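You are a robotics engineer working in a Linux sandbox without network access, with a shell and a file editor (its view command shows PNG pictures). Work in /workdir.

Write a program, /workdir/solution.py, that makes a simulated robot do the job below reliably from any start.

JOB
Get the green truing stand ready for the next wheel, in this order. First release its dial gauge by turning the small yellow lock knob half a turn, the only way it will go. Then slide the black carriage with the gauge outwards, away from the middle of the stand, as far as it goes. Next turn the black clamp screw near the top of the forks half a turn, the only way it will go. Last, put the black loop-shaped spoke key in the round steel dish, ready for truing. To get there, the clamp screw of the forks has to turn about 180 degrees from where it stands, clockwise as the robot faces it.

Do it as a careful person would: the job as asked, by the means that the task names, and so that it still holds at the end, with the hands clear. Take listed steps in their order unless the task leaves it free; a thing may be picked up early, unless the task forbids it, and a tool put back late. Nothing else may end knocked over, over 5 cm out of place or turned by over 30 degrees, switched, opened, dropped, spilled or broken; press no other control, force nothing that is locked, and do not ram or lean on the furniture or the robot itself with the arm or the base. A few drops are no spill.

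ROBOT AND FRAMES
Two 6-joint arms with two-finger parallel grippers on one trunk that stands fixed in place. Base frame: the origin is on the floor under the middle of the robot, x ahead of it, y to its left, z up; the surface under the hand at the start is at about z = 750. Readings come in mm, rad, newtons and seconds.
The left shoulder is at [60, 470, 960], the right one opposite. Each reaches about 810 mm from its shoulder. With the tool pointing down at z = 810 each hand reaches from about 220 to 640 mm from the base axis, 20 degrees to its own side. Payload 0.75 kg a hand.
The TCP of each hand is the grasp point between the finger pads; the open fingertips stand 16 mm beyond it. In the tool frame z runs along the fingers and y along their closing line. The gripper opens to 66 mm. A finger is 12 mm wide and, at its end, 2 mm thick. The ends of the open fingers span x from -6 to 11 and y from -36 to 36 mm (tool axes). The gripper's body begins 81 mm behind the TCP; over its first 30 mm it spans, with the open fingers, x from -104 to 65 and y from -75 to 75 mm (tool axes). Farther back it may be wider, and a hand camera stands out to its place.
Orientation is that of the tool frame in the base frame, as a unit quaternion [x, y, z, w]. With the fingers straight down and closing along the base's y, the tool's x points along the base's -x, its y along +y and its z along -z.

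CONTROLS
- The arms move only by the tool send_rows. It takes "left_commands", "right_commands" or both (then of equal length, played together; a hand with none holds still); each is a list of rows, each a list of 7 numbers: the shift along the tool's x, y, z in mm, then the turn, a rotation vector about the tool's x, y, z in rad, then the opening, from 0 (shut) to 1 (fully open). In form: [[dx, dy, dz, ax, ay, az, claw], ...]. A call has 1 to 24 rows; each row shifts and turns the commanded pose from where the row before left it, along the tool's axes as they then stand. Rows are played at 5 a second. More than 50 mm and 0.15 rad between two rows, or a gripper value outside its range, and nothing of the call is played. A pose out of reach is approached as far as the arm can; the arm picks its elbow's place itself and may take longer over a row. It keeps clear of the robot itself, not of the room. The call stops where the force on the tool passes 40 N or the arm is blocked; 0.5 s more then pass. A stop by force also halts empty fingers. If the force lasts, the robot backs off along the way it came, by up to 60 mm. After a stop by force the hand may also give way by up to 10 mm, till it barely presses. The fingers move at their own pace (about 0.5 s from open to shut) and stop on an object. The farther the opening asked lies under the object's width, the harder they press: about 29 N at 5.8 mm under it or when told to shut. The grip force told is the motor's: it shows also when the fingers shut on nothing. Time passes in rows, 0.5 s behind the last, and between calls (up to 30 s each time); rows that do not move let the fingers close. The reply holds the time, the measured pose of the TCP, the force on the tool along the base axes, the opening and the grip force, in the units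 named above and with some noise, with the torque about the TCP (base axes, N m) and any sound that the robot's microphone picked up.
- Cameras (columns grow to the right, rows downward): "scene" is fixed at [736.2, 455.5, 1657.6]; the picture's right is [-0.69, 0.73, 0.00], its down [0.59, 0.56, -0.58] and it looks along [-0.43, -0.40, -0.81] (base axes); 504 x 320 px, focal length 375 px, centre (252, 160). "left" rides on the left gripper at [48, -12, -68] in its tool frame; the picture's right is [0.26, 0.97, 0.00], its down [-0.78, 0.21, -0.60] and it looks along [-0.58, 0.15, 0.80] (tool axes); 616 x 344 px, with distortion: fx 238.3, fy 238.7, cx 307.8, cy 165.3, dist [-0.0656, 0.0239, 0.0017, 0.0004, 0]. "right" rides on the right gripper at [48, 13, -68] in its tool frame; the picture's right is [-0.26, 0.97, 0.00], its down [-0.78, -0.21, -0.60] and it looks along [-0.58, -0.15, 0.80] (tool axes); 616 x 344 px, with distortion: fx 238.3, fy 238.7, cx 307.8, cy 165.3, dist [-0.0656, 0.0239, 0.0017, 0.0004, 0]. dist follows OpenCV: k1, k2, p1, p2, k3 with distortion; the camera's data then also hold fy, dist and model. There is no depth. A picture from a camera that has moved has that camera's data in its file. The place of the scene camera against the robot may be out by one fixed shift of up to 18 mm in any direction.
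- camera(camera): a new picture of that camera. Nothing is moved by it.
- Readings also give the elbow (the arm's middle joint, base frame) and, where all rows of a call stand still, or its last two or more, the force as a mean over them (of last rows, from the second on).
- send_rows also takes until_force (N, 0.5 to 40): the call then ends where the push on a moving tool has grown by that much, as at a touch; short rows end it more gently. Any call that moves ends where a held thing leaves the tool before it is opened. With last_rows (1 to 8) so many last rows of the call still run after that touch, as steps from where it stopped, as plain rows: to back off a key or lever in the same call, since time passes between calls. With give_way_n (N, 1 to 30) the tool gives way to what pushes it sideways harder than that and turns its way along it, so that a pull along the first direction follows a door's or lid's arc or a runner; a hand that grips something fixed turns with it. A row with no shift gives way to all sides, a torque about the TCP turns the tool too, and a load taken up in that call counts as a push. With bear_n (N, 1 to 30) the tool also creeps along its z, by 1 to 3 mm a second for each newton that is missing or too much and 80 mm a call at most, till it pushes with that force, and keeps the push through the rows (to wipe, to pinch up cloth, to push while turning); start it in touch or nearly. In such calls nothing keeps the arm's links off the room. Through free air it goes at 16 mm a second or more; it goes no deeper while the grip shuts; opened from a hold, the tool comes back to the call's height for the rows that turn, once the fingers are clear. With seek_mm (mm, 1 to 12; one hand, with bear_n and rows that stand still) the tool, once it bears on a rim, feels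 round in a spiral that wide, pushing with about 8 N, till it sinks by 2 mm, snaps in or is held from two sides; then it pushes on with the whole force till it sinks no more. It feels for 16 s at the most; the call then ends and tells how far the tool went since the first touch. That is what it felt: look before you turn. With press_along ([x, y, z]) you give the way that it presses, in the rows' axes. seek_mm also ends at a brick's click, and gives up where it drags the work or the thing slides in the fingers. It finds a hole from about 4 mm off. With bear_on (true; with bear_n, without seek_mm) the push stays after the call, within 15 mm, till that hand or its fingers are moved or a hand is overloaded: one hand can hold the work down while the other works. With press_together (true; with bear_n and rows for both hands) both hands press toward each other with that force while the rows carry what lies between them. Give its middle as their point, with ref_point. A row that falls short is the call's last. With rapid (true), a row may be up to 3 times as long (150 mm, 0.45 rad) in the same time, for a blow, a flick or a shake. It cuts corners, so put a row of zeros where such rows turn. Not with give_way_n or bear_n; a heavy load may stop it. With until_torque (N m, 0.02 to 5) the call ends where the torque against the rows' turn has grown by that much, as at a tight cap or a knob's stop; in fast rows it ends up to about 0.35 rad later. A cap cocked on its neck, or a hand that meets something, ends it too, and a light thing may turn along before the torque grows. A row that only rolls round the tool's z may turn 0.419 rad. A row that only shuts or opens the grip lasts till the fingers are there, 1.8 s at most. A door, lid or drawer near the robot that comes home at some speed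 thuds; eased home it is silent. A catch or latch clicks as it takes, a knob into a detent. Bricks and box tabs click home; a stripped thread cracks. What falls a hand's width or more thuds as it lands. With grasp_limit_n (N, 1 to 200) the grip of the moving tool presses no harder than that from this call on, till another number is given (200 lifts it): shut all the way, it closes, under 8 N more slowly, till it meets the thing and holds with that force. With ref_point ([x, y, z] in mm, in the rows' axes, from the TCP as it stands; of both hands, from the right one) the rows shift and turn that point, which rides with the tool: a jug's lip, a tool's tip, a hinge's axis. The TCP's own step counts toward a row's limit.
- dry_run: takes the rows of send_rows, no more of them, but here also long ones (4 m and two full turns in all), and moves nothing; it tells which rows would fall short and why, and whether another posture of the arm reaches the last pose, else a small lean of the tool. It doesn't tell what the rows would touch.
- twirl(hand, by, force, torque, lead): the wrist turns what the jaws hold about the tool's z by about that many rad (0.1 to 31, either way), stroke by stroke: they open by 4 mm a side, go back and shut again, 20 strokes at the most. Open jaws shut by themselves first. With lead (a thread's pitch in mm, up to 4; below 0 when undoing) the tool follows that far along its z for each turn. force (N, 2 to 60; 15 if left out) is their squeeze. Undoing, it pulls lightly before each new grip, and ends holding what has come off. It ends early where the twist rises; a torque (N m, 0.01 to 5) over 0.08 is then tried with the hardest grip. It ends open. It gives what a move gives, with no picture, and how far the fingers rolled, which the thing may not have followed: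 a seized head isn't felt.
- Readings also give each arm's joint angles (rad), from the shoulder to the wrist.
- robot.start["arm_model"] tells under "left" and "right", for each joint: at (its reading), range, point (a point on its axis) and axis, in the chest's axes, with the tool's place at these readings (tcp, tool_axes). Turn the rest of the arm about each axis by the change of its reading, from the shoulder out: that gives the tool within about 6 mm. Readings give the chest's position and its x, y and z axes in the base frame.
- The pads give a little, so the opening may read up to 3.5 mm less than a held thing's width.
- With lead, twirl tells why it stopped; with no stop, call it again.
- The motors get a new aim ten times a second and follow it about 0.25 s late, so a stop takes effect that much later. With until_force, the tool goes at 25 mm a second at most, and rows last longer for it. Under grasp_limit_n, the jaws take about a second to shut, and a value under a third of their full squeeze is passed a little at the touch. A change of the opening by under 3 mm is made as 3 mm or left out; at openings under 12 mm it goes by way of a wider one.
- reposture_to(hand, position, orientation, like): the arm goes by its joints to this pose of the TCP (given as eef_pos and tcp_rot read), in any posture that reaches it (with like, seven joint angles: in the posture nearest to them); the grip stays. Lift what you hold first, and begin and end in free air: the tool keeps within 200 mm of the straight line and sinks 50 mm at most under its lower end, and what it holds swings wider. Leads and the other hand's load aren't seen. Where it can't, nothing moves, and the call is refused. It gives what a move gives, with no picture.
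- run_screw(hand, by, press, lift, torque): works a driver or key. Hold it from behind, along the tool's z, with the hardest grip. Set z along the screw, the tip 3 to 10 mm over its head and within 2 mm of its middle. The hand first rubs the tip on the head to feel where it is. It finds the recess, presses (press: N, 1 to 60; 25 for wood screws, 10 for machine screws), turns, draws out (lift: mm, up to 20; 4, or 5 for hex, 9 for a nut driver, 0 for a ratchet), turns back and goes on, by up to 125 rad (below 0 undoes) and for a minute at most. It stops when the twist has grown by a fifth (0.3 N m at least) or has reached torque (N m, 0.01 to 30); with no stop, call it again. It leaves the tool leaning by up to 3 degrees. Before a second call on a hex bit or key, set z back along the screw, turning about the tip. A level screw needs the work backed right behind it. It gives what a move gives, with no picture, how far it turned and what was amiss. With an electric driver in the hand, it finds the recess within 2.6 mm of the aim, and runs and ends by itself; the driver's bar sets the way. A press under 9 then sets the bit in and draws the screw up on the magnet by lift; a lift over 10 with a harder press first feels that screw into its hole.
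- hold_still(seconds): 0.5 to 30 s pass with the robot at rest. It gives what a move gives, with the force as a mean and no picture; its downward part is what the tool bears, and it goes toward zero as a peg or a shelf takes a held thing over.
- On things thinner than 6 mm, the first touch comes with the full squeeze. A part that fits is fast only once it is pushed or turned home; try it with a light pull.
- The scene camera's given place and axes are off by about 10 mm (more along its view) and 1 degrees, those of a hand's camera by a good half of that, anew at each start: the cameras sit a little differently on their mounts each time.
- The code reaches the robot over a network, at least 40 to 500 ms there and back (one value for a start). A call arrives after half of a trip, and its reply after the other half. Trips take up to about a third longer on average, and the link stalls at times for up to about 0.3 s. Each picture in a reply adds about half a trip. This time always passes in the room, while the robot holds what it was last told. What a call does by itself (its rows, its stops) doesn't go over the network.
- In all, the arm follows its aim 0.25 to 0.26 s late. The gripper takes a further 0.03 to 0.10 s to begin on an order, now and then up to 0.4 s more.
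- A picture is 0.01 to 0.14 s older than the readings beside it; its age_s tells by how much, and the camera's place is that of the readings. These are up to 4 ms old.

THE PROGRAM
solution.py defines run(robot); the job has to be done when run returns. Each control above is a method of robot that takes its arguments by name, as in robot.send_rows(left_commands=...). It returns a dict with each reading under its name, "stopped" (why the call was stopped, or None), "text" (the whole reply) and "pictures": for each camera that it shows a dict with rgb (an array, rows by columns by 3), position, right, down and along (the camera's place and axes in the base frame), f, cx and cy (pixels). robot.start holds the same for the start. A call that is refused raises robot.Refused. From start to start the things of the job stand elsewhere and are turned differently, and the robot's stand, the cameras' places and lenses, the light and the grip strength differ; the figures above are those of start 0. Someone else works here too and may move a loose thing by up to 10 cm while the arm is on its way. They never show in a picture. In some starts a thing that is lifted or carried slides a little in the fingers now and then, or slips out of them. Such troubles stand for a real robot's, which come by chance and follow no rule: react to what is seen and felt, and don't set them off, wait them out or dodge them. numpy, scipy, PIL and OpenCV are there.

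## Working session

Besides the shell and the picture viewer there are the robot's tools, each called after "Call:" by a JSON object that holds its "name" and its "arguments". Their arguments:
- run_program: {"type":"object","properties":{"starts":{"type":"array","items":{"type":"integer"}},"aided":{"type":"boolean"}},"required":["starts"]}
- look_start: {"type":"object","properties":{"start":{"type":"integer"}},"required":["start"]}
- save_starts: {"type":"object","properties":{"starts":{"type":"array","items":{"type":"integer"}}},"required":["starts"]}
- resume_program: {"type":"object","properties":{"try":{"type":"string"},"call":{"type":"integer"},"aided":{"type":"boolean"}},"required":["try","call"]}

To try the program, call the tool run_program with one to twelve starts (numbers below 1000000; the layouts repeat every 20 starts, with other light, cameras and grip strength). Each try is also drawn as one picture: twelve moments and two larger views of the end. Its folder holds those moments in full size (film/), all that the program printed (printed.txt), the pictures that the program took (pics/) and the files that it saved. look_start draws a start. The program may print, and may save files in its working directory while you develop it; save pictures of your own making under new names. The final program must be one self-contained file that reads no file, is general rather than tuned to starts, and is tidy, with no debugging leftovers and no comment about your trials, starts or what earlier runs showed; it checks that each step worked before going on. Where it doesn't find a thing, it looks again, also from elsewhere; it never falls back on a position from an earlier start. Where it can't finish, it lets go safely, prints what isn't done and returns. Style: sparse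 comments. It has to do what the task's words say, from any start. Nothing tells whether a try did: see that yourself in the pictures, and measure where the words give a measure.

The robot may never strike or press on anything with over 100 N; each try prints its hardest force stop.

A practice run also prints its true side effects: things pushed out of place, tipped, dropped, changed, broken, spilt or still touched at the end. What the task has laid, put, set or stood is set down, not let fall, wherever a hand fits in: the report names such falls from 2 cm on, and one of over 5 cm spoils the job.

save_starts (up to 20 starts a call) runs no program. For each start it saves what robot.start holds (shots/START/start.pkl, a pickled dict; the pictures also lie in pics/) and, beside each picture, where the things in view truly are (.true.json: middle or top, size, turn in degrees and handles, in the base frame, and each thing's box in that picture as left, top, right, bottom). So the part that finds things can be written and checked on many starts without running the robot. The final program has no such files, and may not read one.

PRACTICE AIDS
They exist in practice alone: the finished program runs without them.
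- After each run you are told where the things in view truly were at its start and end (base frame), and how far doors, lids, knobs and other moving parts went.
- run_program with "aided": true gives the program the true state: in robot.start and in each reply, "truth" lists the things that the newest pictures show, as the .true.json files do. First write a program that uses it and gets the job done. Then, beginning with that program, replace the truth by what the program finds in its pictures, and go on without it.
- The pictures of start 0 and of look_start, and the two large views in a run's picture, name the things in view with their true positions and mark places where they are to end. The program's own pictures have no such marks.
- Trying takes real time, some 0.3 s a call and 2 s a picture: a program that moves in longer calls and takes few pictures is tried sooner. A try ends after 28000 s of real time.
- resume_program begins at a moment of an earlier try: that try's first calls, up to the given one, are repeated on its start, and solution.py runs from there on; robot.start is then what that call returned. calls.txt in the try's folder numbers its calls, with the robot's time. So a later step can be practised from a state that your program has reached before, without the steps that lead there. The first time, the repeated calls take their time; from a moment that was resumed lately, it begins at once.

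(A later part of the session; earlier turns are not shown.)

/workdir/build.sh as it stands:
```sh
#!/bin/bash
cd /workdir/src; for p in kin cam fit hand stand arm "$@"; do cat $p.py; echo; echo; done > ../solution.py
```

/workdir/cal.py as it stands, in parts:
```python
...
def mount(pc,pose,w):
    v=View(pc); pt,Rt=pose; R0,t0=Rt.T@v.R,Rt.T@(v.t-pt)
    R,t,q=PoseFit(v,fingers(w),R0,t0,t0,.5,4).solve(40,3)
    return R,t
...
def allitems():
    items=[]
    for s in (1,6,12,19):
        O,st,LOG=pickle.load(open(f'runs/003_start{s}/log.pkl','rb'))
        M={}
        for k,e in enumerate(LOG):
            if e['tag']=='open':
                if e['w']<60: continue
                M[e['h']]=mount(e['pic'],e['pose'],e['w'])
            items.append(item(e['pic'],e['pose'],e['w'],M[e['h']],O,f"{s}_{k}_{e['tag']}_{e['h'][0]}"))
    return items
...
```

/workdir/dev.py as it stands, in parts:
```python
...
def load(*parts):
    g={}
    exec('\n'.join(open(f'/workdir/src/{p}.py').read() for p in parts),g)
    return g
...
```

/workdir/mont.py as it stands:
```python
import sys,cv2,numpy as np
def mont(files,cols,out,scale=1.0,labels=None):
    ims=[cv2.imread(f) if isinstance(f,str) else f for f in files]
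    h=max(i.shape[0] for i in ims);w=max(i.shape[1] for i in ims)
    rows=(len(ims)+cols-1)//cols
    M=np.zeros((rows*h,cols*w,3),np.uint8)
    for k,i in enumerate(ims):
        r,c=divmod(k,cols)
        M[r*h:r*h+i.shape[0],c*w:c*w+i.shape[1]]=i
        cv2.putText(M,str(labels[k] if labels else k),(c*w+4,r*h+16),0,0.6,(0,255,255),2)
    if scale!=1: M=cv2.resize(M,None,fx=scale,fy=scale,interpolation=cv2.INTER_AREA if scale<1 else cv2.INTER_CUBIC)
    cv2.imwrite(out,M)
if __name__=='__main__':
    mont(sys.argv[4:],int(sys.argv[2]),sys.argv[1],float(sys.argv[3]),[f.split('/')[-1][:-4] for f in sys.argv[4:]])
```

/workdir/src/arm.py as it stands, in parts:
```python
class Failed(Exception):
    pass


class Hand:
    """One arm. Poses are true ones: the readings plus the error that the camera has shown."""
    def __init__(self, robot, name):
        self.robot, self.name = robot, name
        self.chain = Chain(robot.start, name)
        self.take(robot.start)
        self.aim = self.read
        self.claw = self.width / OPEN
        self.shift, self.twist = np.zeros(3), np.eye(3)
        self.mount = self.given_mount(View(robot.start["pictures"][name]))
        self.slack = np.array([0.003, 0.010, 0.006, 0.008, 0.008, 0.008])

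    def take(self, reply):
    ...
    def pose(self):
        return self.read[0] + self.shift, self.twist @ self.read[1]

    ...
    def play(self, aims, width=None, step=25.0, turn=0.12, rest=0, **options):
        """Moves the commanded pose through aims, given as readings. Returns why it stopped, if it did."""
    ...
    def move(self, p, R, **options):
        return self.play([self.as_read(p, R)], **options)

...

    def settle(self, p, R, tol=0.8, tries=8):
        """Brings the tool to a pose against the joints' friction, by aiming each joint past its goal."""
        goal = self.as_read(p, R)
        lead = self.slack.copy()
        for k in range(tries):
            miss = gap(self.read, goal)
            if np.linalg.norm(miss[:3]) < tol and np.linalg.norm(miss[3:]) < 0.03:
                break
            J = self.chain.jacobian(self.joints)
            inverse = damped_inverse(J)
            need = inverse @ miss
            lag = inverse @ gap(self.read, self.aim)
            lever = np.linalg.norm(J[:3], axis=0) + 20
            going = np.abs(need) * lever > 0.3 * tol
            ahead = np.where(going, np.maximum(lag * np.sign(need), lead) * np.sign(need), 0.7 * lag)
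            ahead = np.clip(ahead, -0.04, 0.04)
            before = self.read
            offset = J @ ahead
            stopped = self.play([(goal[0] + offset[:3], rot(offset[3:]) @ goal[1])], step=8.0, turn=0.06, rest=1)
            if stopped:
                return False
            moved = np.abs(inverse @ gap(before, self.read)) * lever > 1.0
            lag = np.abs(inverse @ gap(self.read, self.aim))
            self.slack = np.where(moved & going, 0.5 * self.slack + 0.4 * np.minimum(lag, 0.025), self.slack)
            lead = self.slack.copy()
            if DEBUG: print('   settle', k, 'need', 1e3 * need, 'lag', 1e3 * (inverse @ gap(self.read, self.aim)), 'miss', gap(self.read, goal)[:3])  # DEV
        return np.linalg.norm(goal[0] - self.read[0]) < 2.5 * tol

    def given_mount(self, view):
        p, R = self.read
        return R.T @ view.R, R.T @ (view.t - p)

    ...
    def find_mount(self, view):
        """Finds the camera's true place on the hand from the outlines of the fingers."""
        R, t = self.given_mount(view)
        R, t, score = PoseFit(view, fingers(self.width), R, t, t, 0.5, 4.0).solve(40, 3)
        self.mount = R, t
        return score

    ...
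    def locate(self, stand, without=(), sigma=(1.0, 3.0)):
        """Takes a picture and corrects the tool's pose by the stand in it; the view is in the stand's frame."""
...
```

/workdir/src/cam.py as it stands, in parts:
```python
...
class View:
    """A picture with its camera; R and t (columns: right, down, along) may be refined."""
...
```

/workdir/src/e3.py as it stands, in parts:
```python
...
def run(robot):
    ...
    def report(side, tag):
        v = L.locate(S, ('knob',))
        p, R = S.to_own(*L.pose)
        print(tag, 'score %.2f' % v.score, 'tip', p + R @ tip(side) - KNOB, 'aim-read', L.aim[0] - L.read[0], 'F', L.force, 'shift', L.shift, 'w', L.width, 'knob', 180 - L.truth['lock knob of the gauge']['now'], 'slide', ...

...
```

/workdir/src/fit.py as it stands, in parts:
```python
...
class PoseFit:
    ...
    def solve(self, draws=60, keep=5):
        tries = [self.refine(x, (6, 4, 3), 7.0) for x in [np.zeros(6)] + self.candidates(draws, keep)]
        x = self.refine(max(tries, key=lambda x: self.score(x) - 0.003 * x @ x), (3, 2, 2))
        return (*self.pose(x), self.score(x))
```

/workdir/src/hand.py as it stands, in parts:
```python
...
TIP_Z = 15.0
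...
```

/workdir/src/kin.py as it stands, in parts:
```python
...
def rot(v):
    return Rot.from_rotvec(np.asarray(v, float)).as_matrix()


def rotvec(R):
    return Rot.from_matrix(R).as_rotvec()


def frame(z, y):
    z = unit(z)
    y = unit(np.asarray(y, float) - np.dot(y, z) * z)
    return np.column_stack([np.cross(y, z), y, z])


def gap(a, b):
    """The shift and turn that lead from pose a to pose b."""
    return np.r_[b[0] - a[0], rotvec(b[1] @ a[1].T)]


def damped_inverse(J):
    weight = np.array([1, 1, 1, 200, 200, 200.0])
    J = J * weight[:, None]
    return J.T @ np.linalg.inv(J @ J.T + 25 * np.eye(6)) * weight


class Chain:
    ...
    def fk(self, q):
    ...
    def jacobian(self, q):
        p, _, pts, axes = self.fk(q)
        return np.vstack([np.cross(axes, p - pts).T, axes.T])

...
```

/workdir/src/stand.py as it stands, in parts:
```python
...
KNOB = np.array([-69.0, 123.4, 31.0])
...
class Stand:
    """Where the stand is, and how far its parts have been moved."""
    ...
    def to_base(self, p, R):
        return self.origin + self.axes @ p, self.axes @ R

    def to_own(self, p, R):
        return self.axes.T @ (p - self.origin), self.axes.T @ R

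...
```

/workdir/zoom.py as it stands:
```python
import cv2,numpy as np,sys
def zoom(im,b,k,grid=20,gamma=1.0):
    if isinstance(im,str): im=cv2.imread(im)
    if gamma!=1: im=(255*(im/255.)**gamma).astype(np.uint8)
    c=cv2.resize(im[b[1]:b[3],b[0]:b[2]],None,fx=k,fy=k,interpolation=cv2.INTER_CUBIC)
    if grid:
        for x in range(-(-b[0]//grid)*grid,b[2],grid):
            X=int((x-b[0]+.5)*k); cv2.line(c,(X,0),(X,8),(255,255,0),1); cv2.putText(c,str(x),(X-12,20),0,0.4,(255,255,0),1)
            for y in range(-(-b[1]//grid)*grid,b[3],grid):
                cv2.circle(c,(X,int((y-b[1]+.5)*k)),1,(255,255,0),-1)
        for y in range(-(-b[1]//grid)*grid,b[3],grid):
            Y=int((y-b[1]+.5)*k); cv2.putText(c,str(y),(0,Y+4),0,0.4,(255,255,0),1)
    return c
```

Call:
{"name": "run_program", "arguments": {"starts": [0,19], "aided": true}}

```text
start 0: the program ran to its end; ended at 229 s after 178 calls; force stops 0; side effects: none; picture: runs/005_start0/film.png
truly, at the start (base frame, mm): lock knob of the gauge middle [431.0, 58.0, 781.0], turned to 180.0 degrees (shut 0.0, open 180.0); gauge carriage middle [431.0, 23.0, 837.0], slid to 0.0 (shut 0.0, open 40.0); clamp screw of the forks middle [395.0, -100.0, 940.0], turned to 0.0 degrees (shut 0.0, open 1080.0); spoke key middle [313.0, 150.0, 754.0], turned -46.0 degrees; steel parts dish middle [519.0, 311.0, 771.0], turned -156.0 degrees; moving fork middle [437.0, -100.0, 954.0], slid to 0.0 (shut 0.0, open 7.0); gauge plunger middle [483.0, 21.0, 863.0], slid to -0.0 (shut 0.0, open 8.0); truing stand middle [500.0, -65.0, 879.0], turned 180.0 degrees
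truly, at the end (base frame, mm): lock knob of the gauge middle [431.0, 58.0, 781.0], turned to 180.0 degrees (shut 0.0, open 180.0); gauge carriage middle [431.0, 23.0, 837.0], slid to 0.0 (shut 0.0, open 40.0); clamp screw of the forks middle [395.0, -100.0, 940.0], turned to 0.0 degrees (shut 0.0, open 1080.0); spoke key middle [313.0, 150.0, 754.0], turned -46.0 degrees; steel parts dish middle [519.0, 311.0, 771.0], turned -156.0 degrees; gauge plunger middle [483.0, 21.0, 863.0], slid to -0.0 (shut 0.0, open 8.0); moving fork middle [437.0, -100.0, 954.0], slid to 0.0 (shut 0.0, open 7.0); truing stand middle [500.0, -65.0, 879.0], turned 180.0 degrees; cardboard scrap middle [760.0, -15.0, 752.0], turned -30.0 degrees
truly, parts that move: lock knob of the gauge turns from 0 (shut) to 180 (open) degrees: 180 at the start, 180 to 180 on the way, 180 at the end; gauge carriage slides from 0 (shut) to 40 (open) mm: 0 at the start, 0 to 0 on the way, 0 at the end; clamp screw of the forks turns from 0 (shut) to 1080 (open) degrees: 0 at the start, 0 to 0 on the way, 0 at the end; moving fork slides from 0 (shut) to 7 (open) mm: 0 at the start, 0 to 0 on the way, 0 at the end; gauge plunger slides from 0 (shut) to 8 (open) mm: -0 at the start, -0 to -0 on the way, -0 at the end
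time_s: 229.0
left_eef_pos: [431.5, 107.8, 869.3]
left_tcp_rot: [0.683, 0.683, -0.182, 0.183]
left_ft_force: [6.3, -4.9, -4.7]
left_mean force: [7.34, -5.56, -5.22]
left_moment: [0.04, -0.05, 0.0]
left_gripper_width: 32.0
left_grasp_force: 0.1
left_joint angles: [0.616, 0.501, 0.0, 1.604, 0.595, 0.81, -1.323]
left_elbow: [219.9, 357.1, 1194.9]
right_eef_pos: [287.9, -34.9, 1077.5]
right_tcp_rot: [0.0, 1.0, -0.005, -0.002]
right_ft_force: [1.0, 0.8, 0.2]
right_mean force: [0.22, -0.14, 0.01]
right_moment: [0.03, 0.0, -0.01]
right_gripper_width: 66.0
right_grasp_force: 0.0
right_joint angles: [1.089, 0.553, 0.0, 0.702, 0.0, 1.899, 1.087]
right_elbow: [156.9, -285.9, 1184.1]
left joints allow a turn about the tool's z of: [1.745, -4.363]
chest position: [-0.0, 0.2, 959.9]
chest axes: [[1.0, 0.0, 0.0], [0.0, 1.0, 0.0], [0.0, 0.0, 1.0]]

start 19: the program crashed; ended at 0 s after 1 calls; force stops 0; side effects: none; picture: runs/005_start19/film.png
truly, at the start (base frame, mm): lock knob of the gauge middle [481.0, 8.0, 781.0], turned to 180.0 degrees (shut 0.0, open 180.0); gauge carriage middle [481.0, -27.0, 837.0], slid to 0.0 (shut 0.0, open 40.0); clamp screw of the forks middle [445.0, -150.0, 940.0], turned to 0.0 degrees (shut 0.0, open 1080.0); spoke key middle [424.0, 148.0, 754.0], turned -96.0 degrees; steel parts dish middle [562.0, 141.0, 771.0], turned 7.0 degrees; moving fork middle [487.0, -150.0, 954.0], slid to 0.0 (shut 0.0, open 7.0); gauge plunger middle [533.0, -29.0, 863.0], slid to -0.0 (shut 0.0, open 8.0); truing stand middle [550.0, -115.0, 879.0], turned 180.0 degrees
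truly, at the end (base frame, mm): lock knob of the gauge middle [481.0, 8.0, 781.0], turned to 180.0 degrees (shut 0.0, open 180.0); gauge carriage middle [481.0, -27.0, 837.0], slid to 0.0 (shut 0.0, open 40.0); clamp screw of the forks middle [445.0, -150.0, 940.0], turned to 0.0 degrees (shut 0.0, open 1080.0); spoke key middle [424.0, 148.0, 754.0], turned -96.0 degrees; steel parts dish middle [562.0, 141.0, 771.0], turned 7.0 degrees; moving fork middle [487.0, -150.0, 954.0], slid to 0.0 (shut 0.0, open 7.0); gauge plunger middle [533.0, -29.0, 863.0], slid to -0.0 (shut 0.0, open 8.0); truing stand middle [550.0, -115.0, 879.0], turned 180.0 degrees
truly, parts that move: lock knob of the gauge turns from 0 (shut) to 180 (open) degrees: 180 at the start, 180 to 180 on the way, 180 at the end; gauge carriage slides from 0 (shut) to 40 (open) mm: 0 at the start, 0 to 0 on the way, 0 at the end; clamp screw of the forks turns from 0 (shut) to 1080 (open) degrees: 0 at the start, 0 to 0 on the way, 0 at the end; moving fork slides from 0 (shut) to 7 (open) mm: 0 at the start, 0 to 0 on the way, 0 at the end; gauge plunger slides from 0 (shut) to 8 (open) mm: -0 at the start, -0 to -0 on the way, -0 at the end
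Traceback (most recent call last):
  File "solution.py", line 566, in run
    L.move(*S.to_base(KNOB + [0, 120, 220], T))
    ~~~~~~^^^^^^^^^^^^^^^^^^^^^^^^^^^^^^^^^^^^^
  File "solution.py", line 478, in move
    return self.play([self.as_read(p, R)], **options)
           ~~~~~~~~~^^^^^^^^^^^^^^^^^^^^^^^^^^^^^^^^^
  File "solution.py", line 470, in play
    self.take(self.robot.send_rows(**commands, **options))
              ~~~~~~~~~~~~~~~~~~~~^^^^^^^^^^^^^^^^^^^^^^^
Refused: 1.0015151515151515 is not a number from 0 to 1
```

```bash
cd /workdir && sed -i 's|self.claw = self.width / OPEN$|self.claw = 1.0|' src/arm.py && cat > hy.py <<'EOF'
import sys
from dev import *
import matplotlib; matplotlib.use('Agg'); import matplotlib.pyplot as plt
g=load('kin')
fig,ax=plt.subplots(2,6,figsize=(19,7))
for f in sys.argv[1:]:
    st,LOG=pickle.load(open(f+'/log.pkl','rb'))
    ch=g['Chain'](st,'left')
    for c,j in enumerate(ch.live):
        D=[d for d in LOG if d['tag']==j]
        lag=[];tau=[];q=[]
        for d in D:
            J=ch.jacobian(d['joints'])
            lag.append(np.linalg.solve(J,g['gap'](d['read'],d['aim']))[c]); tau.append((J.T@np.r_[d['F'],1e3*d['M']])[c]/1e3); q.append(d['joints'][j])
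        cmd=np.array([d['q'][j] for d in D]); lag=np.array(lag)
        ax[0,c].plot(1e3*(cmd-cmd[-1]),1e3*(cmd-cmd[-1]-lag),'.-'); ax[0,c].plot([-25,25],[-25,25],'k:'); ax[0,c].grid(True)
        ax[1,c].plot(1e3*lag,tau,'.-'); ax[1,c].grid(True)
        print(f,j,'lag range',1e3*lag.min(),1e3*lag.max(),'k',np.polyfit(lag,tau,1))
    print([d['read'][0][2] for d in LOG if d['tag']=='hold'])
plt.tight_layout(); plt.savefig('v/h.png',dpi=75)
EOF
python hy.py runs/005_start0
```

```text
Traceback (most recent call last):
  File "/workdir/hy.py", line 3, in <module>
    import matplotlib; matplotlib.use('Agg'); import matplotlib.pyplot as plt
    ^^^^^^^^^^^^^^^^^
ModuleNotFoundError: No module named 'matplotlib'
```

```bash
cd /workdir && cat > plot.py <<'EOF'
import numpy as np,cv2
COL=[(200,60,0),(0,0,220),(0,150,0),(160,0,160),(0,140,200),(90,90,90)]
def panel(series,title='',w=300,h=260):
    im=np.full((h,w,3),255,np.uint8)
    xs=np.concatenate([np.asarray(s[0],float) for s in series]); ys=np.concatenate([np.asarray(s[1],float) for s in series])
    x0,x1,y0,y1=xs.min(),xs.max()+1e-9,ys.min(),ys.max()+1e-9
    f=lambda x,y:(int(40+(x-x0)/(x1-x0)*(w-50)),int(h-22-(y-y0)/(y1-y0)*(h-44)))
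    def ticks(a,b):
        s=10**np.floor(np.log10((b-a)/3)); s*=5 if (b-a)/s>18 else 2 if (b-a)/s>8 else 1
        return np.arange(np.ceil(a/s)*s,b,s)
    for t in ticks(x0,x1): cv2.line(im,f(t,y0),f(t,y1),(225,225,225)); cv2.putText(im,'%g'%round(t,4),(f(t,y0)[0]-10,h-6),0,.35,(0,0,0))
    for t in ticks(y0,y1): cv2.line(im,f(x0,t),f(x1,t),(225,225,225)); cv2.putText(im,'%g'%round(t,4),(2,f(x0,t)[1]+4),0,.35,(0,0,0))
    for k,(x,y) in enumerate(series):
        P=[f(a,b) for a,b in zip(x,y)]
        for a,b in zip(P,P[1:]): cv2.line(im,a,b,COL[k%6],1,cv2.LINE_AA)
        for a in P: cv2.circle(im,a,2,COL[k%6],-1)
    cv2.putText(im,title,(45,14),0,.45,(0,0,0))
    return im
def sheet(panels,cols,out):
    while len(panels)%cols: panels.append(np.full_like(panels[0],255))
    cv2.imwrite(out,np.vstack([np.hstack(panels[i:i+cols]) for i in range(0,len(panels),cols)]))
EOF
cat > hy.py <<'EOF'
import sys
from dev import *
from plot import *
g=load('kin')
A=[[] for _ in range(6)];B=[[] for _ in range(6)]
for f in sys.argv[1:]:
    st,LOG=pickle.load(open(f+'/log.pkl','rb'))
    ch=g['Chain'](st,'left')
    for c,j in enumerate(ch.live):
        D=[d for d in LOG if d['tag']==j]
        lag=[];tau=[];q=[]
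        for d in D:
            J=ch.jacobian(d['joints'])
            lag.append(np.linalg.solve(J,g['gap'](d['read'],d['aim']))[c]); tau.append((J.T@np.r_[d['F'],1e3*d['M']])[c]/1e3); q.append(d['joints'][j])
        cmd=np.array([d['q'][j] for d in D]); lag=np.array(lag)
        A[c].append((1e3*(cmd-cmd[-1]),1e3*(cmd-cmd[-1]-lag))); B[c].append((1e3*lag,tau))
        print(f,j,'lag range %.1f %.1f'%(1e3*lag.min(),1e3*lag.max()),'k',np.polyfit(lag,tau,1))
    print([d['read'][0][2] for d in LOG if d['tag']=='hold'])
sheet([panel(a,'q vs cmd %d'%i,250,240) for i,a in enumerate(A)]+[panel(a,'tau vs lag',250,240) for a in B],6,'v/h.png')
EOF
python hy.py runs/005_start0; ./build.sh e4
```

```text
runs/005_start0 0 lag range -2.9 5.0 k [-116.55    0.49]
runs/005_start0 1 lag range -33.1 12.4 k [-89.17  -0.33]
runs/005_start0 3 lag range -9.2 9.1 k [-380.49   -0.11]
runs/005_start0 4 lag range -5.4 11.5 k [-17.53  -0.1 ]
runs/005_start0 5 lag range -11.1 8.3 k [-121.84   -0.21]
runs/005_start0 6 lag range -14.4 4.5 k [-4.07 -0.05]
[np.float64(868.0), np.float64(868.3), np.float64(868.8), np.float64(869.1), np.float64(869.3)]
```

Call:
{"name": "run_program", "arguments": {"starts": [19,16], "aided": true}}

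```text
start 19: the program ran to its end; ended at 242 s after 178 calls; force stops 0; side effects: none; picture: runs/006_start19/film.png
truly, at the start (base frame, mm): lock knob of the gauge middle [481.0, 8.0, 781.0], turned to 180.0 degrees (shut 0.0, open 180.0); gauge carriage middle [481.0, -27.0, 837.0], slid to 0.0 (shut 0.0, open 40.0); clamp screw of the forks middle [445.0, -150.0, 940.0], turned to 0.0 degrees (shut 0.0, open 1080.0); spoke key middle [424.0, 148.0, 754.0], turned -96.0 degrees; steel parts dish middle [562.0, 141.0, 771.0], turned 7.0 degrees; moving fork middle [487.0, -150.0, 954.0], slid to 0.0 (shut 0.0, open 7.0); gauge plunger middle [533.0, -29.0, 863.0], slid to -0.0 (shut 0.0, open 8.0); truing stand middle [550.0, -115.0, 879.0], turned 180.0 degrees
truly, at the end (base frame, mm): lock knob of the gauge middle [481.0, 8.0, 781.0], turned to 180.0 degrees (shut 0.0, open 180.0); gauge carriage middle [481.0, -27.0, 837.0], slid to 0.0 (shut 0.0, open 40.0); clamp screw of the forks middle [445.0, -150.0, 940.0], turned to 0.0 degrees (shut 0.0, open 1080.0); spoke key middle [424.0, 148.0, 754.0], turned -96.0 degrees; steel parts dish middle [562.0, 141.0, 771.0], turned 7.0 degrees; gauge plunger middle [533.0, -29.0, 863.0], slid to -0.0 (shut 0.0, open 8.0); truing stand middle [550.0, -115.0, 879.0], turned 180.0 degrees; moving fork middle [487.0, -150.0, 954.0], slid to 0.0 (shut 0.0, open 7.0); cardboard scrap middle [810.0, -65.0, 752.0], turned -30.0 degrees
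truly, parts that move: lock knob of the gauge turns from 0 (shut) to 180 (open) degrees: 180 at the start, 180 to 180 on the way, 180 at the end; gauge carriage slides from 0 (shut) to 40 (open) mm: 0 at the start, 0 to 0 on the way, 0 at the end; clamp screw of the forks turns from 0 (shut) to 1080 (open) degrees: 0 at the start, 0 to 0 on the way, 0 at the end; moving fork slides from 0 (shut) to 7 (open) mm: 0 at the start, 0 to 0 on the way, 0 at the end; gauge plunger slides from 0 (shut) to 8 (open) mm: -0 at the start, -0 to -0 on the way, -0 at the end
time_s: 242.1
left_eef_pos: [479.8, 58.8, 867.0]
left_tcp_rot: [0.682, 0.683, -0.188, 0.179]
left_ft_force: [9.5, -6.6, -5.1]
left_mean force: [9.28, -7.36, -4.93]
left_moment: [0.15, -0.01, -0.09]
left_gripper_width: 32.0
left_grasp_force: 0.0
left_joint angles: [0.635, 0.724, 0.0, 1.204, 0.524, 0.958, -1.185]
left_elbow: [256.0, 326.0, 1144.9]
right_eef_pos: [267.9, -110.5, 1114.0]
right_tcp_rot: [0.0, 1.0, -0.005, -0.003]
right_ft_force: [0.0, 0.0, 0.3]
right_mean force: [0.08, 0.29, 0.0]
right_moment: [-0.01, 0.01, 0.01]
right_gripper_width: 66.1
right_grasp_force: 0.1
right_joint angles: [1.047, 0.234, 0.0, 1.082, 0.0, 1.84, 1.045]
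right_elbow: [124.0, -360.0, 1237.9]
left joints allow a turn about the tool's z of: [1.745, -4.189]
chest position: [0.3, -0.1, 960.0]
chest axes: [[1.0, 0.0, 0.0], [0.0, 1.0, 0.0], [0.0, 0.0, 1.0]]

start 16: the program ran to its end; ended at 224 s after 178 calls; force stops 0; side effects: none; picture: runs/006_start16/film.png
truly, at the start (base frame, mm): lock knob of the gauge middle [381.0, 58.0, 781.0], turned to 180.0 degrees (shut 0.0, open 180.0); gauge carriage middle [381.0, 23.0, 837.0], slid to 0.0 (shut 0.0, open 40.0); clamp screw of the forks middle [345.0, -100.0, 940.0], turned to 0.0 degrees (shut 0.0, open 1080.0); spoke key middle [290.0, 268.0, 754.0], turned -89.0 degrees; steel parts dish middle [452.0, 186.0, 771.0], turned 88.0 degrees; moving fork middle [387.0, -100.0, 954.0], slid to 0.0 (shut 0.0, open 7.0); gauge needle middle [381.0, 32.0, 867.0], turned to -0.0 degrees (shut -5.0, open 600.0); gauge plunger middle [433.0, 21.0, 863.0], slid to -0.0 (shut 0.0, open 8.0); truing stand middle [450.0, -65.0, 879.0], turned -180.0 degrees
truly, at the end (base frame, mm): lock knob of the gauge middle [381.0, 58.0, 781.0], turned to 180.0 degrees (shut 0.0, open 180.0); gauge carriage middle [381.0, 23.0, 837.0], slid to 0.0 (shut 0.0, open 40.0); clamp screw of the forks middle [345.0, -100.0, 940.0], turned to 0.0 degrees (shut 0.0, open 1080.0); spoke key middle [290.0, 268.0, 754.0], turned -89.0 degrees; steel parts dish middle [452.0, 186.0, 771.0], turned 88.0 degrees; gauge needle middle [381.0, 32.0, 867.0], turned to -0.0 degrees (shut -5.0, open 600.0); gauge plunger middle [433.0, 21.0, 863.0], slid to -0.0 (shut 0.0, open 8.0); moving fork middle [387.0, -100.0, 954.0], slid to 0.0 (shut 0.0, open 7.0); truing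 stand middle [450.0, -65.0, 879.0], turned -180.0 degrees; cardboard scrap middle [710.0, -15.0, 752.0], turned -30.0 degrees
truly, parts that move: lock knob of the gauge turns from 0 (shut) to 180 (open) degrees: 180 at the start, 180 to 180 on the way, 180 at the end; gauge carriage slides from 0 (shut) to 40 (open) mm: 0 at the start, 0 to 0 on the way, 0 at the end; clamp screw of the forks turns from 0 (shut) to 1080 (open) degrees: 0 at the start, 0 to 0 on the way, 0 at the end; moving fork slides from 0 (shut) to 7 (open) mm: 0 at the start, 0 to 0 on the way, 0 at the end; gauge needle turns from -5 (shut) to 600 (open) degrees: -0 at the start, -0 to -0 on the way, -0 at the end; gauge plunger slides from 0 (shut) to 8 (open) mm: -0 at the start, -0 to -0 on the way, -0 at the end
time_s: 223.9
left_eef_pos: [380.6, 107.2, 870.5]
left_tcp_rot: [0.685, 0.68, -0.184, 0.185]
left_ft_force: [7.1, -6.5, -5.8]
left_mean force: [6.13, -6.09, -5.75]
left_moment: [0.06, -0.04, -0.02]
left_gripper_width: 31.9
left_grasp_force: 0.1
left_joint angles: [0.686, 0.387, 0.0, 1.792, 0.637, 0.714, -1.332]
left_elbow: [191.0, 363.1, 1215.2]
right_eef_pos: [287.4, -38.9, 1078.3]
right_tcp_rot: [-0.001, 1.0, -0.004, -0.004]
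right_ft_force: [-0.4, -0.8, -0.1]
right_mean force: [-0.1, -0.24, -0.13]
right_moment: [0.01, 0.01, 0.0]
right_gripper_width: 66.0
right_grasp_force: 0.0
right_joint angles: [1.084, 0.531, 0.0, 0.738, 0.002, 1.883, 1.084]
right_elbow: [154.9, -291.0, 1189.0]
left joints allow a turn about the tool's z of: [1.745, -4.363]
chest position: [0.1, 0.1, 959.9]
chest axes: [[1.0, 0.0, 0.0], [0.0, 1.0, 0.0], [0.0, 0.0, 1.0]]
```

```bash
cd /workdir && python hy.py runs/005_start0 runs/006_start19 runs/006_start16
```

```text
runs/005_start0 0 lag range -2.9 5.0 k [-116.55    0.49]
runs/005_start0 1 lag range -33.1 12.4 k [-89.17  -0.33]
runs/005_start0 3 lag range -9.2 9.1 k [-380.49   -0.11]
runs/005_start0 4 lag range -5.4 11.5 k [-17.53  -0.1 ]
runs/005_start0 5 lag range -11.1 8.3 k [-121.84   -0.21]
runs/005_start0 6 lag range -14.4 4.5 k [-4.07 -0.05]
[np.float64(868.0), np.float64(868.3), np.float64(868.8), np.float64(869.1), np.float64(869.3)]
runs/006_start19 0 lag range -4.2 4.8 k [-137.36    1.01]
runs/006_start19 1 lag range -42.9 14.8 k [-66.2   -0.23]
runs/006_start19 3 lag range -6.5 10.0 k [-288.77   -0.29]
runs/006_start19 4 lag range -10.3 5.1 k [-39.27  -0.19]
runs/006_start19 5 lag range -16.5 3.1 k [-56.83  -0.29]
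runs/006_start19 6 lag range -7.9 10.9 k [ 0.15 -0.01]
[np.float64(865.0), np.float64(865.5), np.float64(866.1), np.float64(866.6), np.float64(867.0)]
runs/006_start16 0 lag range -6.6 3.7 k [-83.65   0.27]
runs/006_start16 1 lag range -33.1 12.8 k [-97.16  -0.46]
runs/006_start16 3 lag range -8.4 11.6 k [-457.91    0.35]
runs/006_start16 4 lag range -3.5 14.5 k [-21.94   0.03]
runs/006_start16 5 lag range -12.0 8.0 k [-82.14  -0.42]
runs/006_start16 6 lag range -13.0 8.3 k [-1.15 -0.02]
[np.float64(869.3), np.float64(869.6), np.float64(869.8), np.float64(870.1), np.float64(870.5)]
```

View /workdir/v/h.png

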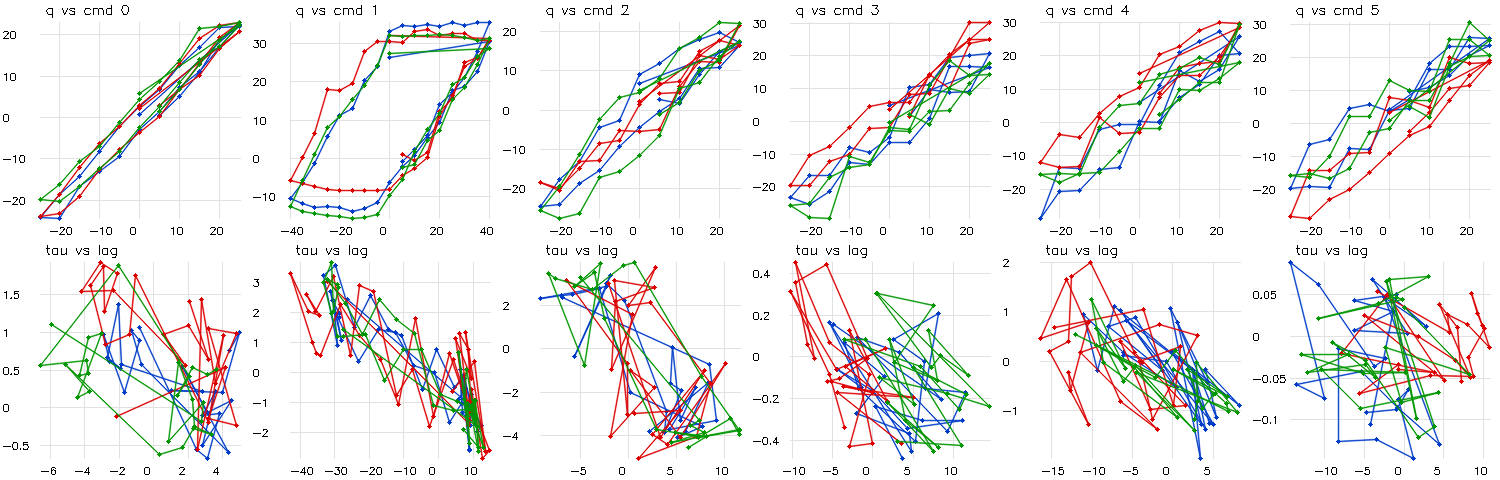

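```bash
cd /workdir && cat > hy2.py <<'EOF'
import sys
from dev import *
from plot import *
g=load('kin')
A=[[] for _ in range(6)];B=[[] for _ in range(6)]
for f in sys.argv[1:]:
    st,LOG=pickle.load(open(f+'/log.pkl','rb'))
    ch=g['Chain'](st,'left')
    for c,j in enumerate(ch.live):
        D=[d for d in LOG if d['tag']==j]
        cmd=np.array([d['q'][j] for d in D]); q=np.array([d['joints'][j] for d in D])
        A[c].append((1e3*(cmd-cmd[-1]),1e3*(q-cmd[-1])))
        B[c].append((np.arange(len(LOG)),[1e3*(d['q'][j]-d['joints'][j]) for d in LOG]))
    G=np.array([g['gap'](ch.fk(d['joints'])[:2],d['read']) for d in LOG]); print(G.mean(0)*[1,1,1,1e3,1e3,1e3],G.std(0)*[1,1,1,1e3,1e3,1e3])
    for d in LOG[-5:]: print(d['joints']*1e3,d['read'][0],1e3*g['rotvec'](d['read'][1]@d['aim'][1].T))
sheet([panel(a,'q vs cmd %d'%i,250,240) for i,a in enumerate(A)]+[panel(a,'lag vs k',250,240) for a in B],6,'v/h.png')
EOF
python hy2.py runs/005_start0 runs/006_start19 runs/006_start16
```

```text
[-0.13 -0.21  0.24 -0.19 -0.23 -0.  ] [0.35 0.28 0.43 0.99 1.32 1.35]
[  616.   503.     0.  1602.   595.   810. -1323.] [431.3 107.7 868. ] [20.07 24.5   0.03]
[  616.   503.     0.  1604.   595.   810. -1323.] [431.3 107.7 868.3] [20.07 24.5   0.03]
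[  616.   501.     0.  1604.   595.   810. -1323.] [431.2 107.9 868.8] [18.7  23.14  0.39]
[  616.   501.     0.  1604.   595.   810. -1323.] [431.3 107.9 869.1] [18.7  23.14  0.39]
[  616.   501.     0.  1604.   595.   810. -1323.] [431.5 107.8 869.3] [18.7  23.14  0.39]
[-0.44  0.07 -0.08  0.03  0.21 -0.18] [0.32 0.32 0.42 1.02 1.2  1.3 ]
[  635.   728.     0.  1206.   524.   960. -1185.] [479.5  58.7 865. ] [17.93 37.73 -3.78]
[  635.   728.     0.  1206.   524.   960. -1185.] [479.6  58.7 865.5] [17.93 37.73 -3.78]
[  635.   726.     0.  1206.   524.   960. -1185.] [479.8  58.6 866.1] [17.93 35.   -3.03]
[  635.   726.     0.  1204.   524.   958. -1185.] [479.9  58.6 866.6] [16.18 36.75 -2.06]
[  635.   724.     0.  1204.   524.   958. -1185.] [479.8  58.8 867. ] [16.18 36.75 -2.06]
[-0.24 -0.06 -0.1   0.22  0.21 -0.18] [0.28 0.28 0.35 1.   1.09 1.22]
[  686.   391.     0.  1792.   637.   714. -1330.] [380.4 107.  869.3] [17.73 22.33 -8.57]
[  686.   389.     0.  1792.   637.   714. -1330.] [380.5 107.  869.6] [17.73 22.33 -8.57]
[  686.   389.     0.  1792.   637.   714. -1330.] [380.6 107.1 869.8] [16.36 20.97 -8.2 ]
[  686.   389.     0.  1792.   637.   714. -1330.] [380.7 107.2 870.1] [14.61 19.98 -6.49]
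[  686.   387.     0.  1792.   637.   714. -1332.] [380.6 107.2 870.5] [14.61 19.98 -6.49]
```

View /workdir/v/h.png

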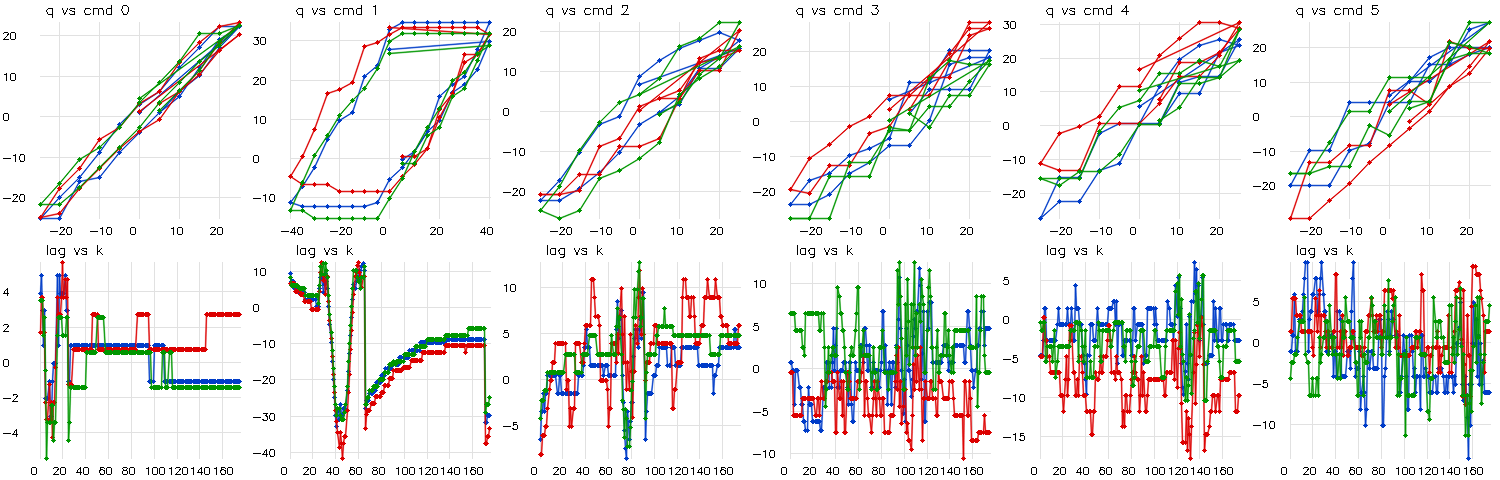

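```bash
cd /workdir
python - <<'EOF'
s=open('src/arm.py').read()
a=s.index('    def settle('); b=s.index('    def given_mount')
new='''    def place_of(self, point):
        p, R = self.pose
        return p + R @ point

    def steer(self, point, target, R, free=True, **options):
        """One step that brings a point of the tool to a target, aiming each joint past its friction."""
        arm = self.pose[1] @ point
        miss = np.r_[target - self.place_of(point), rotvec(R @ self.pose[1].T)]
        J = self.chain.jacobian(self.joints)
        lag = damped_inverse(J) @ gap(self.read, self.aim)
        A = np.vstack([J[:3] + np.cross(J[3:].T, arm).T, J[3:]])
        weight = np.array([1, 1, 1, 25, 25, 25.0])

        def solve(damping):
            B = A * weight[:, None]
            return np.linalg.solve(B.T @ B + np.diag(np.square(damping)), B.T @ (weight * miss))

        need = solve([6, 6, 6, 6, 6, 3])
        if free and -0.012 < need[1] < 0.004:
            need = solve([6, 1e4, 6, 6, 6, 3])
        if free:
            low, high = DEAD_BAND.T
            lag = np.where(need > 0.0015, np.maximum(lag, high), np.where(need < -0.0015, np.minimum(lag, low), lag))
            if abs(need[1]) <= 0.0015:
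                lag[1] = np.clip(lag[1], -0.012, 0.002)
        q = self.joints.copy()
        q[self.chain.live] += need + lag
        step = gap(self.chain.fk(self.joints), self.chain.fk(q))
        self.need, self.lag = need, lag  # DEV
        return self.play([(self.read[0] + step[:3], rot(step[3:]) @ self.read[1])], step=8.0, turn=0.06, rest=1, **options)

    def settle(self, point, target, R, tol=0.8, tries=8):
        for k in range(tries):
            if np.linalg.norm(target - self.place_of(point)) < tol and np.linalg.norm(rotvec(R @ self.pose[1].T)) < 0.07:
                return True
            if self.steer(point, target, R):
                return False
            if DEBUG: print('   settle', k, 'need', 1e3 * self.need, 'lag', 1e3 * self.lag, 'miss', target - self.place_of(point), np.degrees(rotvec(R @ self.pose[1].T)))  # DEV
        return np.linalg.norm(target - self.place_of(point)) < 2.5 * tol

'''
s=s[:a]+new+s[b:]
s=s.replace("        self.slack = np.array([0.003, 0.010, 0.006, 0.008, 0.008, 0.008])\n","")
s=s.replace("class Failed","# How far each joint's command must lead it, backwards and forwards, before it moves (rad).\nDEAD_BAND = np.array([(-2, 2), (-31, 7), (-3, 5), (-2, 2), (-3, 1), (-2, 2)]) / 1000\n\n\nclass Failed",1)
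open('src/arm.py','w').write(s)
EOF
cat > src/e5.py <<'EOF'
DEBUG = True
np.set_printoptions(precision=1, suppress=True, linewidth=190)


def tilt(e):
    e = np.radians(e)
    return frame([0, -np.cos(e), -np.sin(e)], [1, 0, 0])


def run(robot):
    global DEBUG
    L = Hand(robot, 'left')
    th = {t['name']: t for t in robot.start['truth']}
    O = np.array(th['truing stand']['centre']); O[2] = 750
    S = Stand(O, 0)
    print('mount', L.find_mount(View(robot.start['pictures']['left'])), L.mount[1])
    T = tilt(60)
    L.move(*S.to_base(KNOB + [0, 120, 220], T))
    L.move(*S.to_base(KNOB - 80 * T[:, 2], T), width=32, rest=2)
    print(L.locate(S, sigma=(3, 7)).score, L.shift)

    def tip(side):
        return np.array([7.8, side * L.width / 2, TIP_Z])

    def at(side, P):
        return (tip(side), *S.to_base(KNOB + P, T))

    def report(side, tag):
        v = L.locate(S, ('knob',))
        p, R = S.to_own(*L.pose)
        k = 180 - L.truth['lock knob of the gauge']['now']
        print(tag, 'score %.2f' % v.score, 'tip', p + R @ tip(side) - KNOB, 'aim-read', L.aim[0] - L.read[0], 'F', L.force, 'shift', L.shift, 'w', L.width, 'knob %.1f' % k, 'slide', L.truth['gauge carriage']['now'])
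        return k, p + R @ tip(side) - KNOB

    L.settle(*at(1, [7.5, 2.5, 20]))
    report(1, 'hover')
    L.settle(*at(1, [7.5, 2.5, 6]))
    k, P = report(1, 'hover2')
    DEBUG = False
    for i in range(26):
        a = np.radians(k)
        goal = rot(Y * a) @ [7.5, 2.5, 0.6]
        if L.steer(*at(1, goal), free=False): break
        k, P = report(1, 'push')
        if k > 70 or L.force[2] > 32: break
    L.move(*S.to_base(KNOB + [0, 40, 80], T), rest=2)
    report(1, 'up')
    print('END')
EOF
./build.sh e5
```

```text
(no output)
```

Call:
{"name": "run_program", "arguments": {"starts": [0], "aided": true}}

```text
start 0: the program ran to its end; ended at 75 s after 62 calls; force stops 0; side effects: none; picture: runs/007_start0/film.png
truly, at the start (base frame, mm): lock knob of the gauge middle [431.0, 58.0, 781.0], turned to 180.0 degrees (shut 0.0, open 180.0); gauge carriage middle [431.0, 23.0, 837.0], slid to 0.0 (shut 0.0, open 40.0); clamp screw of the forks middle [395.0, -100.0, 940.0], turned to 0.0 degrees (shut 0.0, open 1080.0); spoke key middle [313.0, 150.0, 754.0], turned -46.0 degrees; steel parts dish middle [519.0, 311.0, 771.0], turned -156.0 degrees; moving fork middle [437.0, -100.0, 954.0], slid to 0.0 (shut 0.0, open 7.0); gauge plunger middle [483.0, 21.0, 863.0], slid to -0.0 (shut 0.0, open 8.0); truing stand middle [500.0, -65.0, 879.0], turned 180.0 degrees
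truly, at the end (base frame, mm): lock knob of the gauge middle [431.0, 58.0, 781.0], turned to 162.3 degrees (shut 0.0, open 180.0); gauge carriage middle [431.0, 23.0, 837.0], slid to 0.1 (shut 0.0, open 40.0); clamp screw of the forks middle [395.0, -100.0, 940.0], turned to 0.0 degrees (shut 0.0, open 1080.0); spoke key middle [313.0, 150.0, 754.0], turned -46.0 degrees; steel parts dish middle [519.0, 311.0, 771.0], turned -156.0 degrees; gauge needle middle [431.0, 32.0, 867.0], turned to -0.0 degrees (shut -5.0, open 600.0); gauge plunger middle [483.0, 21.0, 863.0], slid to -0.0 (shut 0.0, open 8.0); truing stand middle [500.0, -65.0, 879.0], turned 180.0 degrees; moving fork middle [437.0, -100.0, 954.0], slid to 0.0 (shut 0.0, open 7.0); cardboard scrap middle [760.0, -15.0, 752.0], turned -30.0 degrees
truly, parts that move: lock knob of the gauge turns from 0 (shut) to 180 (open) degrees: 180 at the start, 162.3 to 180 on the way, 162.3 at the end; gauge carriage slides from 0 (shut) to 40 (open) mm: 0 at the start, 0 to 0.1 on the way, 0.1 at the end; clamp screw of the forks turns from 0 (shut) to 1080 (open) degrees: 0 at the start, 0 to 0 on the way, 0 at the end; moving fork slides from 0 (shut) to 7 (open) mm: 0 at the start, 0 to 0 on the way, 0 at the end; gauge plunger slides from 0 (shut) to 8 (open) mm: -0 at the start, -0 to -0 on the way, -0 at the end; gauge needle turns from -5 (shut) to 600 (open) degrees: -0 at the start, -0 to -0 on the way, -0 at the end
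p [7.6 0.8 2. ] aim-read [ -1.1  13.9 -20.9] F [ 2.7 -7.  14.6] shift [-1.4 -2.4 -2.9] w 31.4 knob 3.3 slide -0.0
push score 0.72 tip [7.7 0.6 1.9] aim-read [ -1.5  15.6 -22.3] F [-4.5 -3.8 12.5] shift [-1.3 -2.8 -3. ] w 31.7 knob 3.4 slide -0.0
push score 0.72 tip [7.7 0.8 2. ] aim-read [ -2.   17.6 -23.5] F [  5.5 -14.1  12.5] shift [-1.4 -2.5 -2.9] w 32.3 knob 3.5 slide 0.0
push score 0.73 tip [7.6 1.1 2. ] aim-read [ -2.8  19.1 -24.7] F [ 10.  -17.4  12.9] shift [-1.3 -2.6 -3. ] w 32.3 knob 3.5 slide 0.0
push score 0.73 tip [7.6 1.9 2.1] aim-read [ -3.7  20.  -26.2] F [  5.6 -13.3  12.4] shift [-1.3 -2.4 -3.3] w 32.3 knob 3.6 slide 0.0
push score 0.72 tip [7.5 2.8 2. ] aim-read [ -4.7  20.1 -27.3] F [  3.9 -12.7  12.7] shift [-1.4 -2.5 -3.1] w 32.3 knob 3.7 slide 0.0
push score 0.73 tip [7.3 3.1 2. ] aim-read [ -5.5  19.7 -28.4] F [ 12.3 -18.1  14.1] shift [-1.4 -2.5 -3.1] w 32.3 knob 3.8 slide 0.0
push score 0.74 tip [7.3 3.7 1.9] aim-read [ -6.2  19.  -29.1] F [  5.  -11.2  14.5] shift [-1.5 -2.5 -2.9] w 32.3 knob 3.9 slide 0.0
push score 0.74 tip [7.3 3.7 1.9] aim-read [ -6.8  18.1 -30.1] F [ 2.5 -9.5 14.5] shift [-1.4 -2.5 -2.8] w 32.3 knob 4.0 slide 0.0
push score 0.73 tip [7.2 3.8 1.9] aim-read [ -7.3  17.4 -31.2] F [  4.2 -10.4  16.6] shift [-1.3 -2.5 -2.9] w 32.3 knob 4.1 slide 0.0
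push score 0.73 tip [7.4 3.9 2. ] aim-read [ -7.9  16.8 -32.3] F [-0.3 -4.2 17.3] shift [-1.4 -2.4 -2.7] w 32.7 knob 4.3 slide 0.0
push score 0.72 tip [7.3 3.9 1.9] aim-read [ -8.9  16.2 -33.4] F [-1.3 -2.3 18.7] shift [-1.4 -2.4 -2.8] w 32.3 knob 4.4 slide 0.0
push score 0.73 tip [7.4 3.9 1.9] aim-read [ -9.7  15.6 -34.4] F [-3.4 -0.7 21.7] shift [-1.4 -2.4 -2.7] w 32.3 knob 4.5 slide 0.0
push score 0.73 tip [7.4 3.8 1.8] aim-read [-10.8  14.8 -35.4] F [-2.5 -0.4 22.2] shift [-1.4 -2.5 -2.8] w 32.3 knob 4.7 slide 0.0
push score 0.72 tip [7.4 3.6 1.6] aim-read [-11.7  14.2 -36.3] F [-1.1  0.1 22.8] shift [-1.4 -2.6 -2.9] w 32.0 knob 5.4 slide 0.0
push score 0.72 tip [7.6 4.  0.8] aim-read [-12.6  13.8 -36.5] F [ 6.3 -4.8 22.9] shift [-1.2 -2.4 -3.1] w 32.0 knob 12.4 slide 0.0
push score 0.72 tip [7.6 3.7 0.5] aim-read [-13.5  13.2 -36.9] F [-6.1  3.9 22.7] shift [-1.1 -2.6 -3. ] w 32.3 knob 14.6 slide 0.1
push score 0.70 tip [7.7 3.7 0.3] aim-read [-14.8  12.9 -37.7] F [ 3.2 -1.6 23.1] shift [-1.1 -2.6 -3.1] w 32.3 knob 15.4 slide 0.1
up score 0.79 tip [12.2 41.2 48.3] aim-read [ 3.2 -0.9 14.9] F [ 3.8 -4.  -7.4] shift [-1.3 -1.9 -2.7] w 32.0 knob 17.7 slide 0.1
END
```

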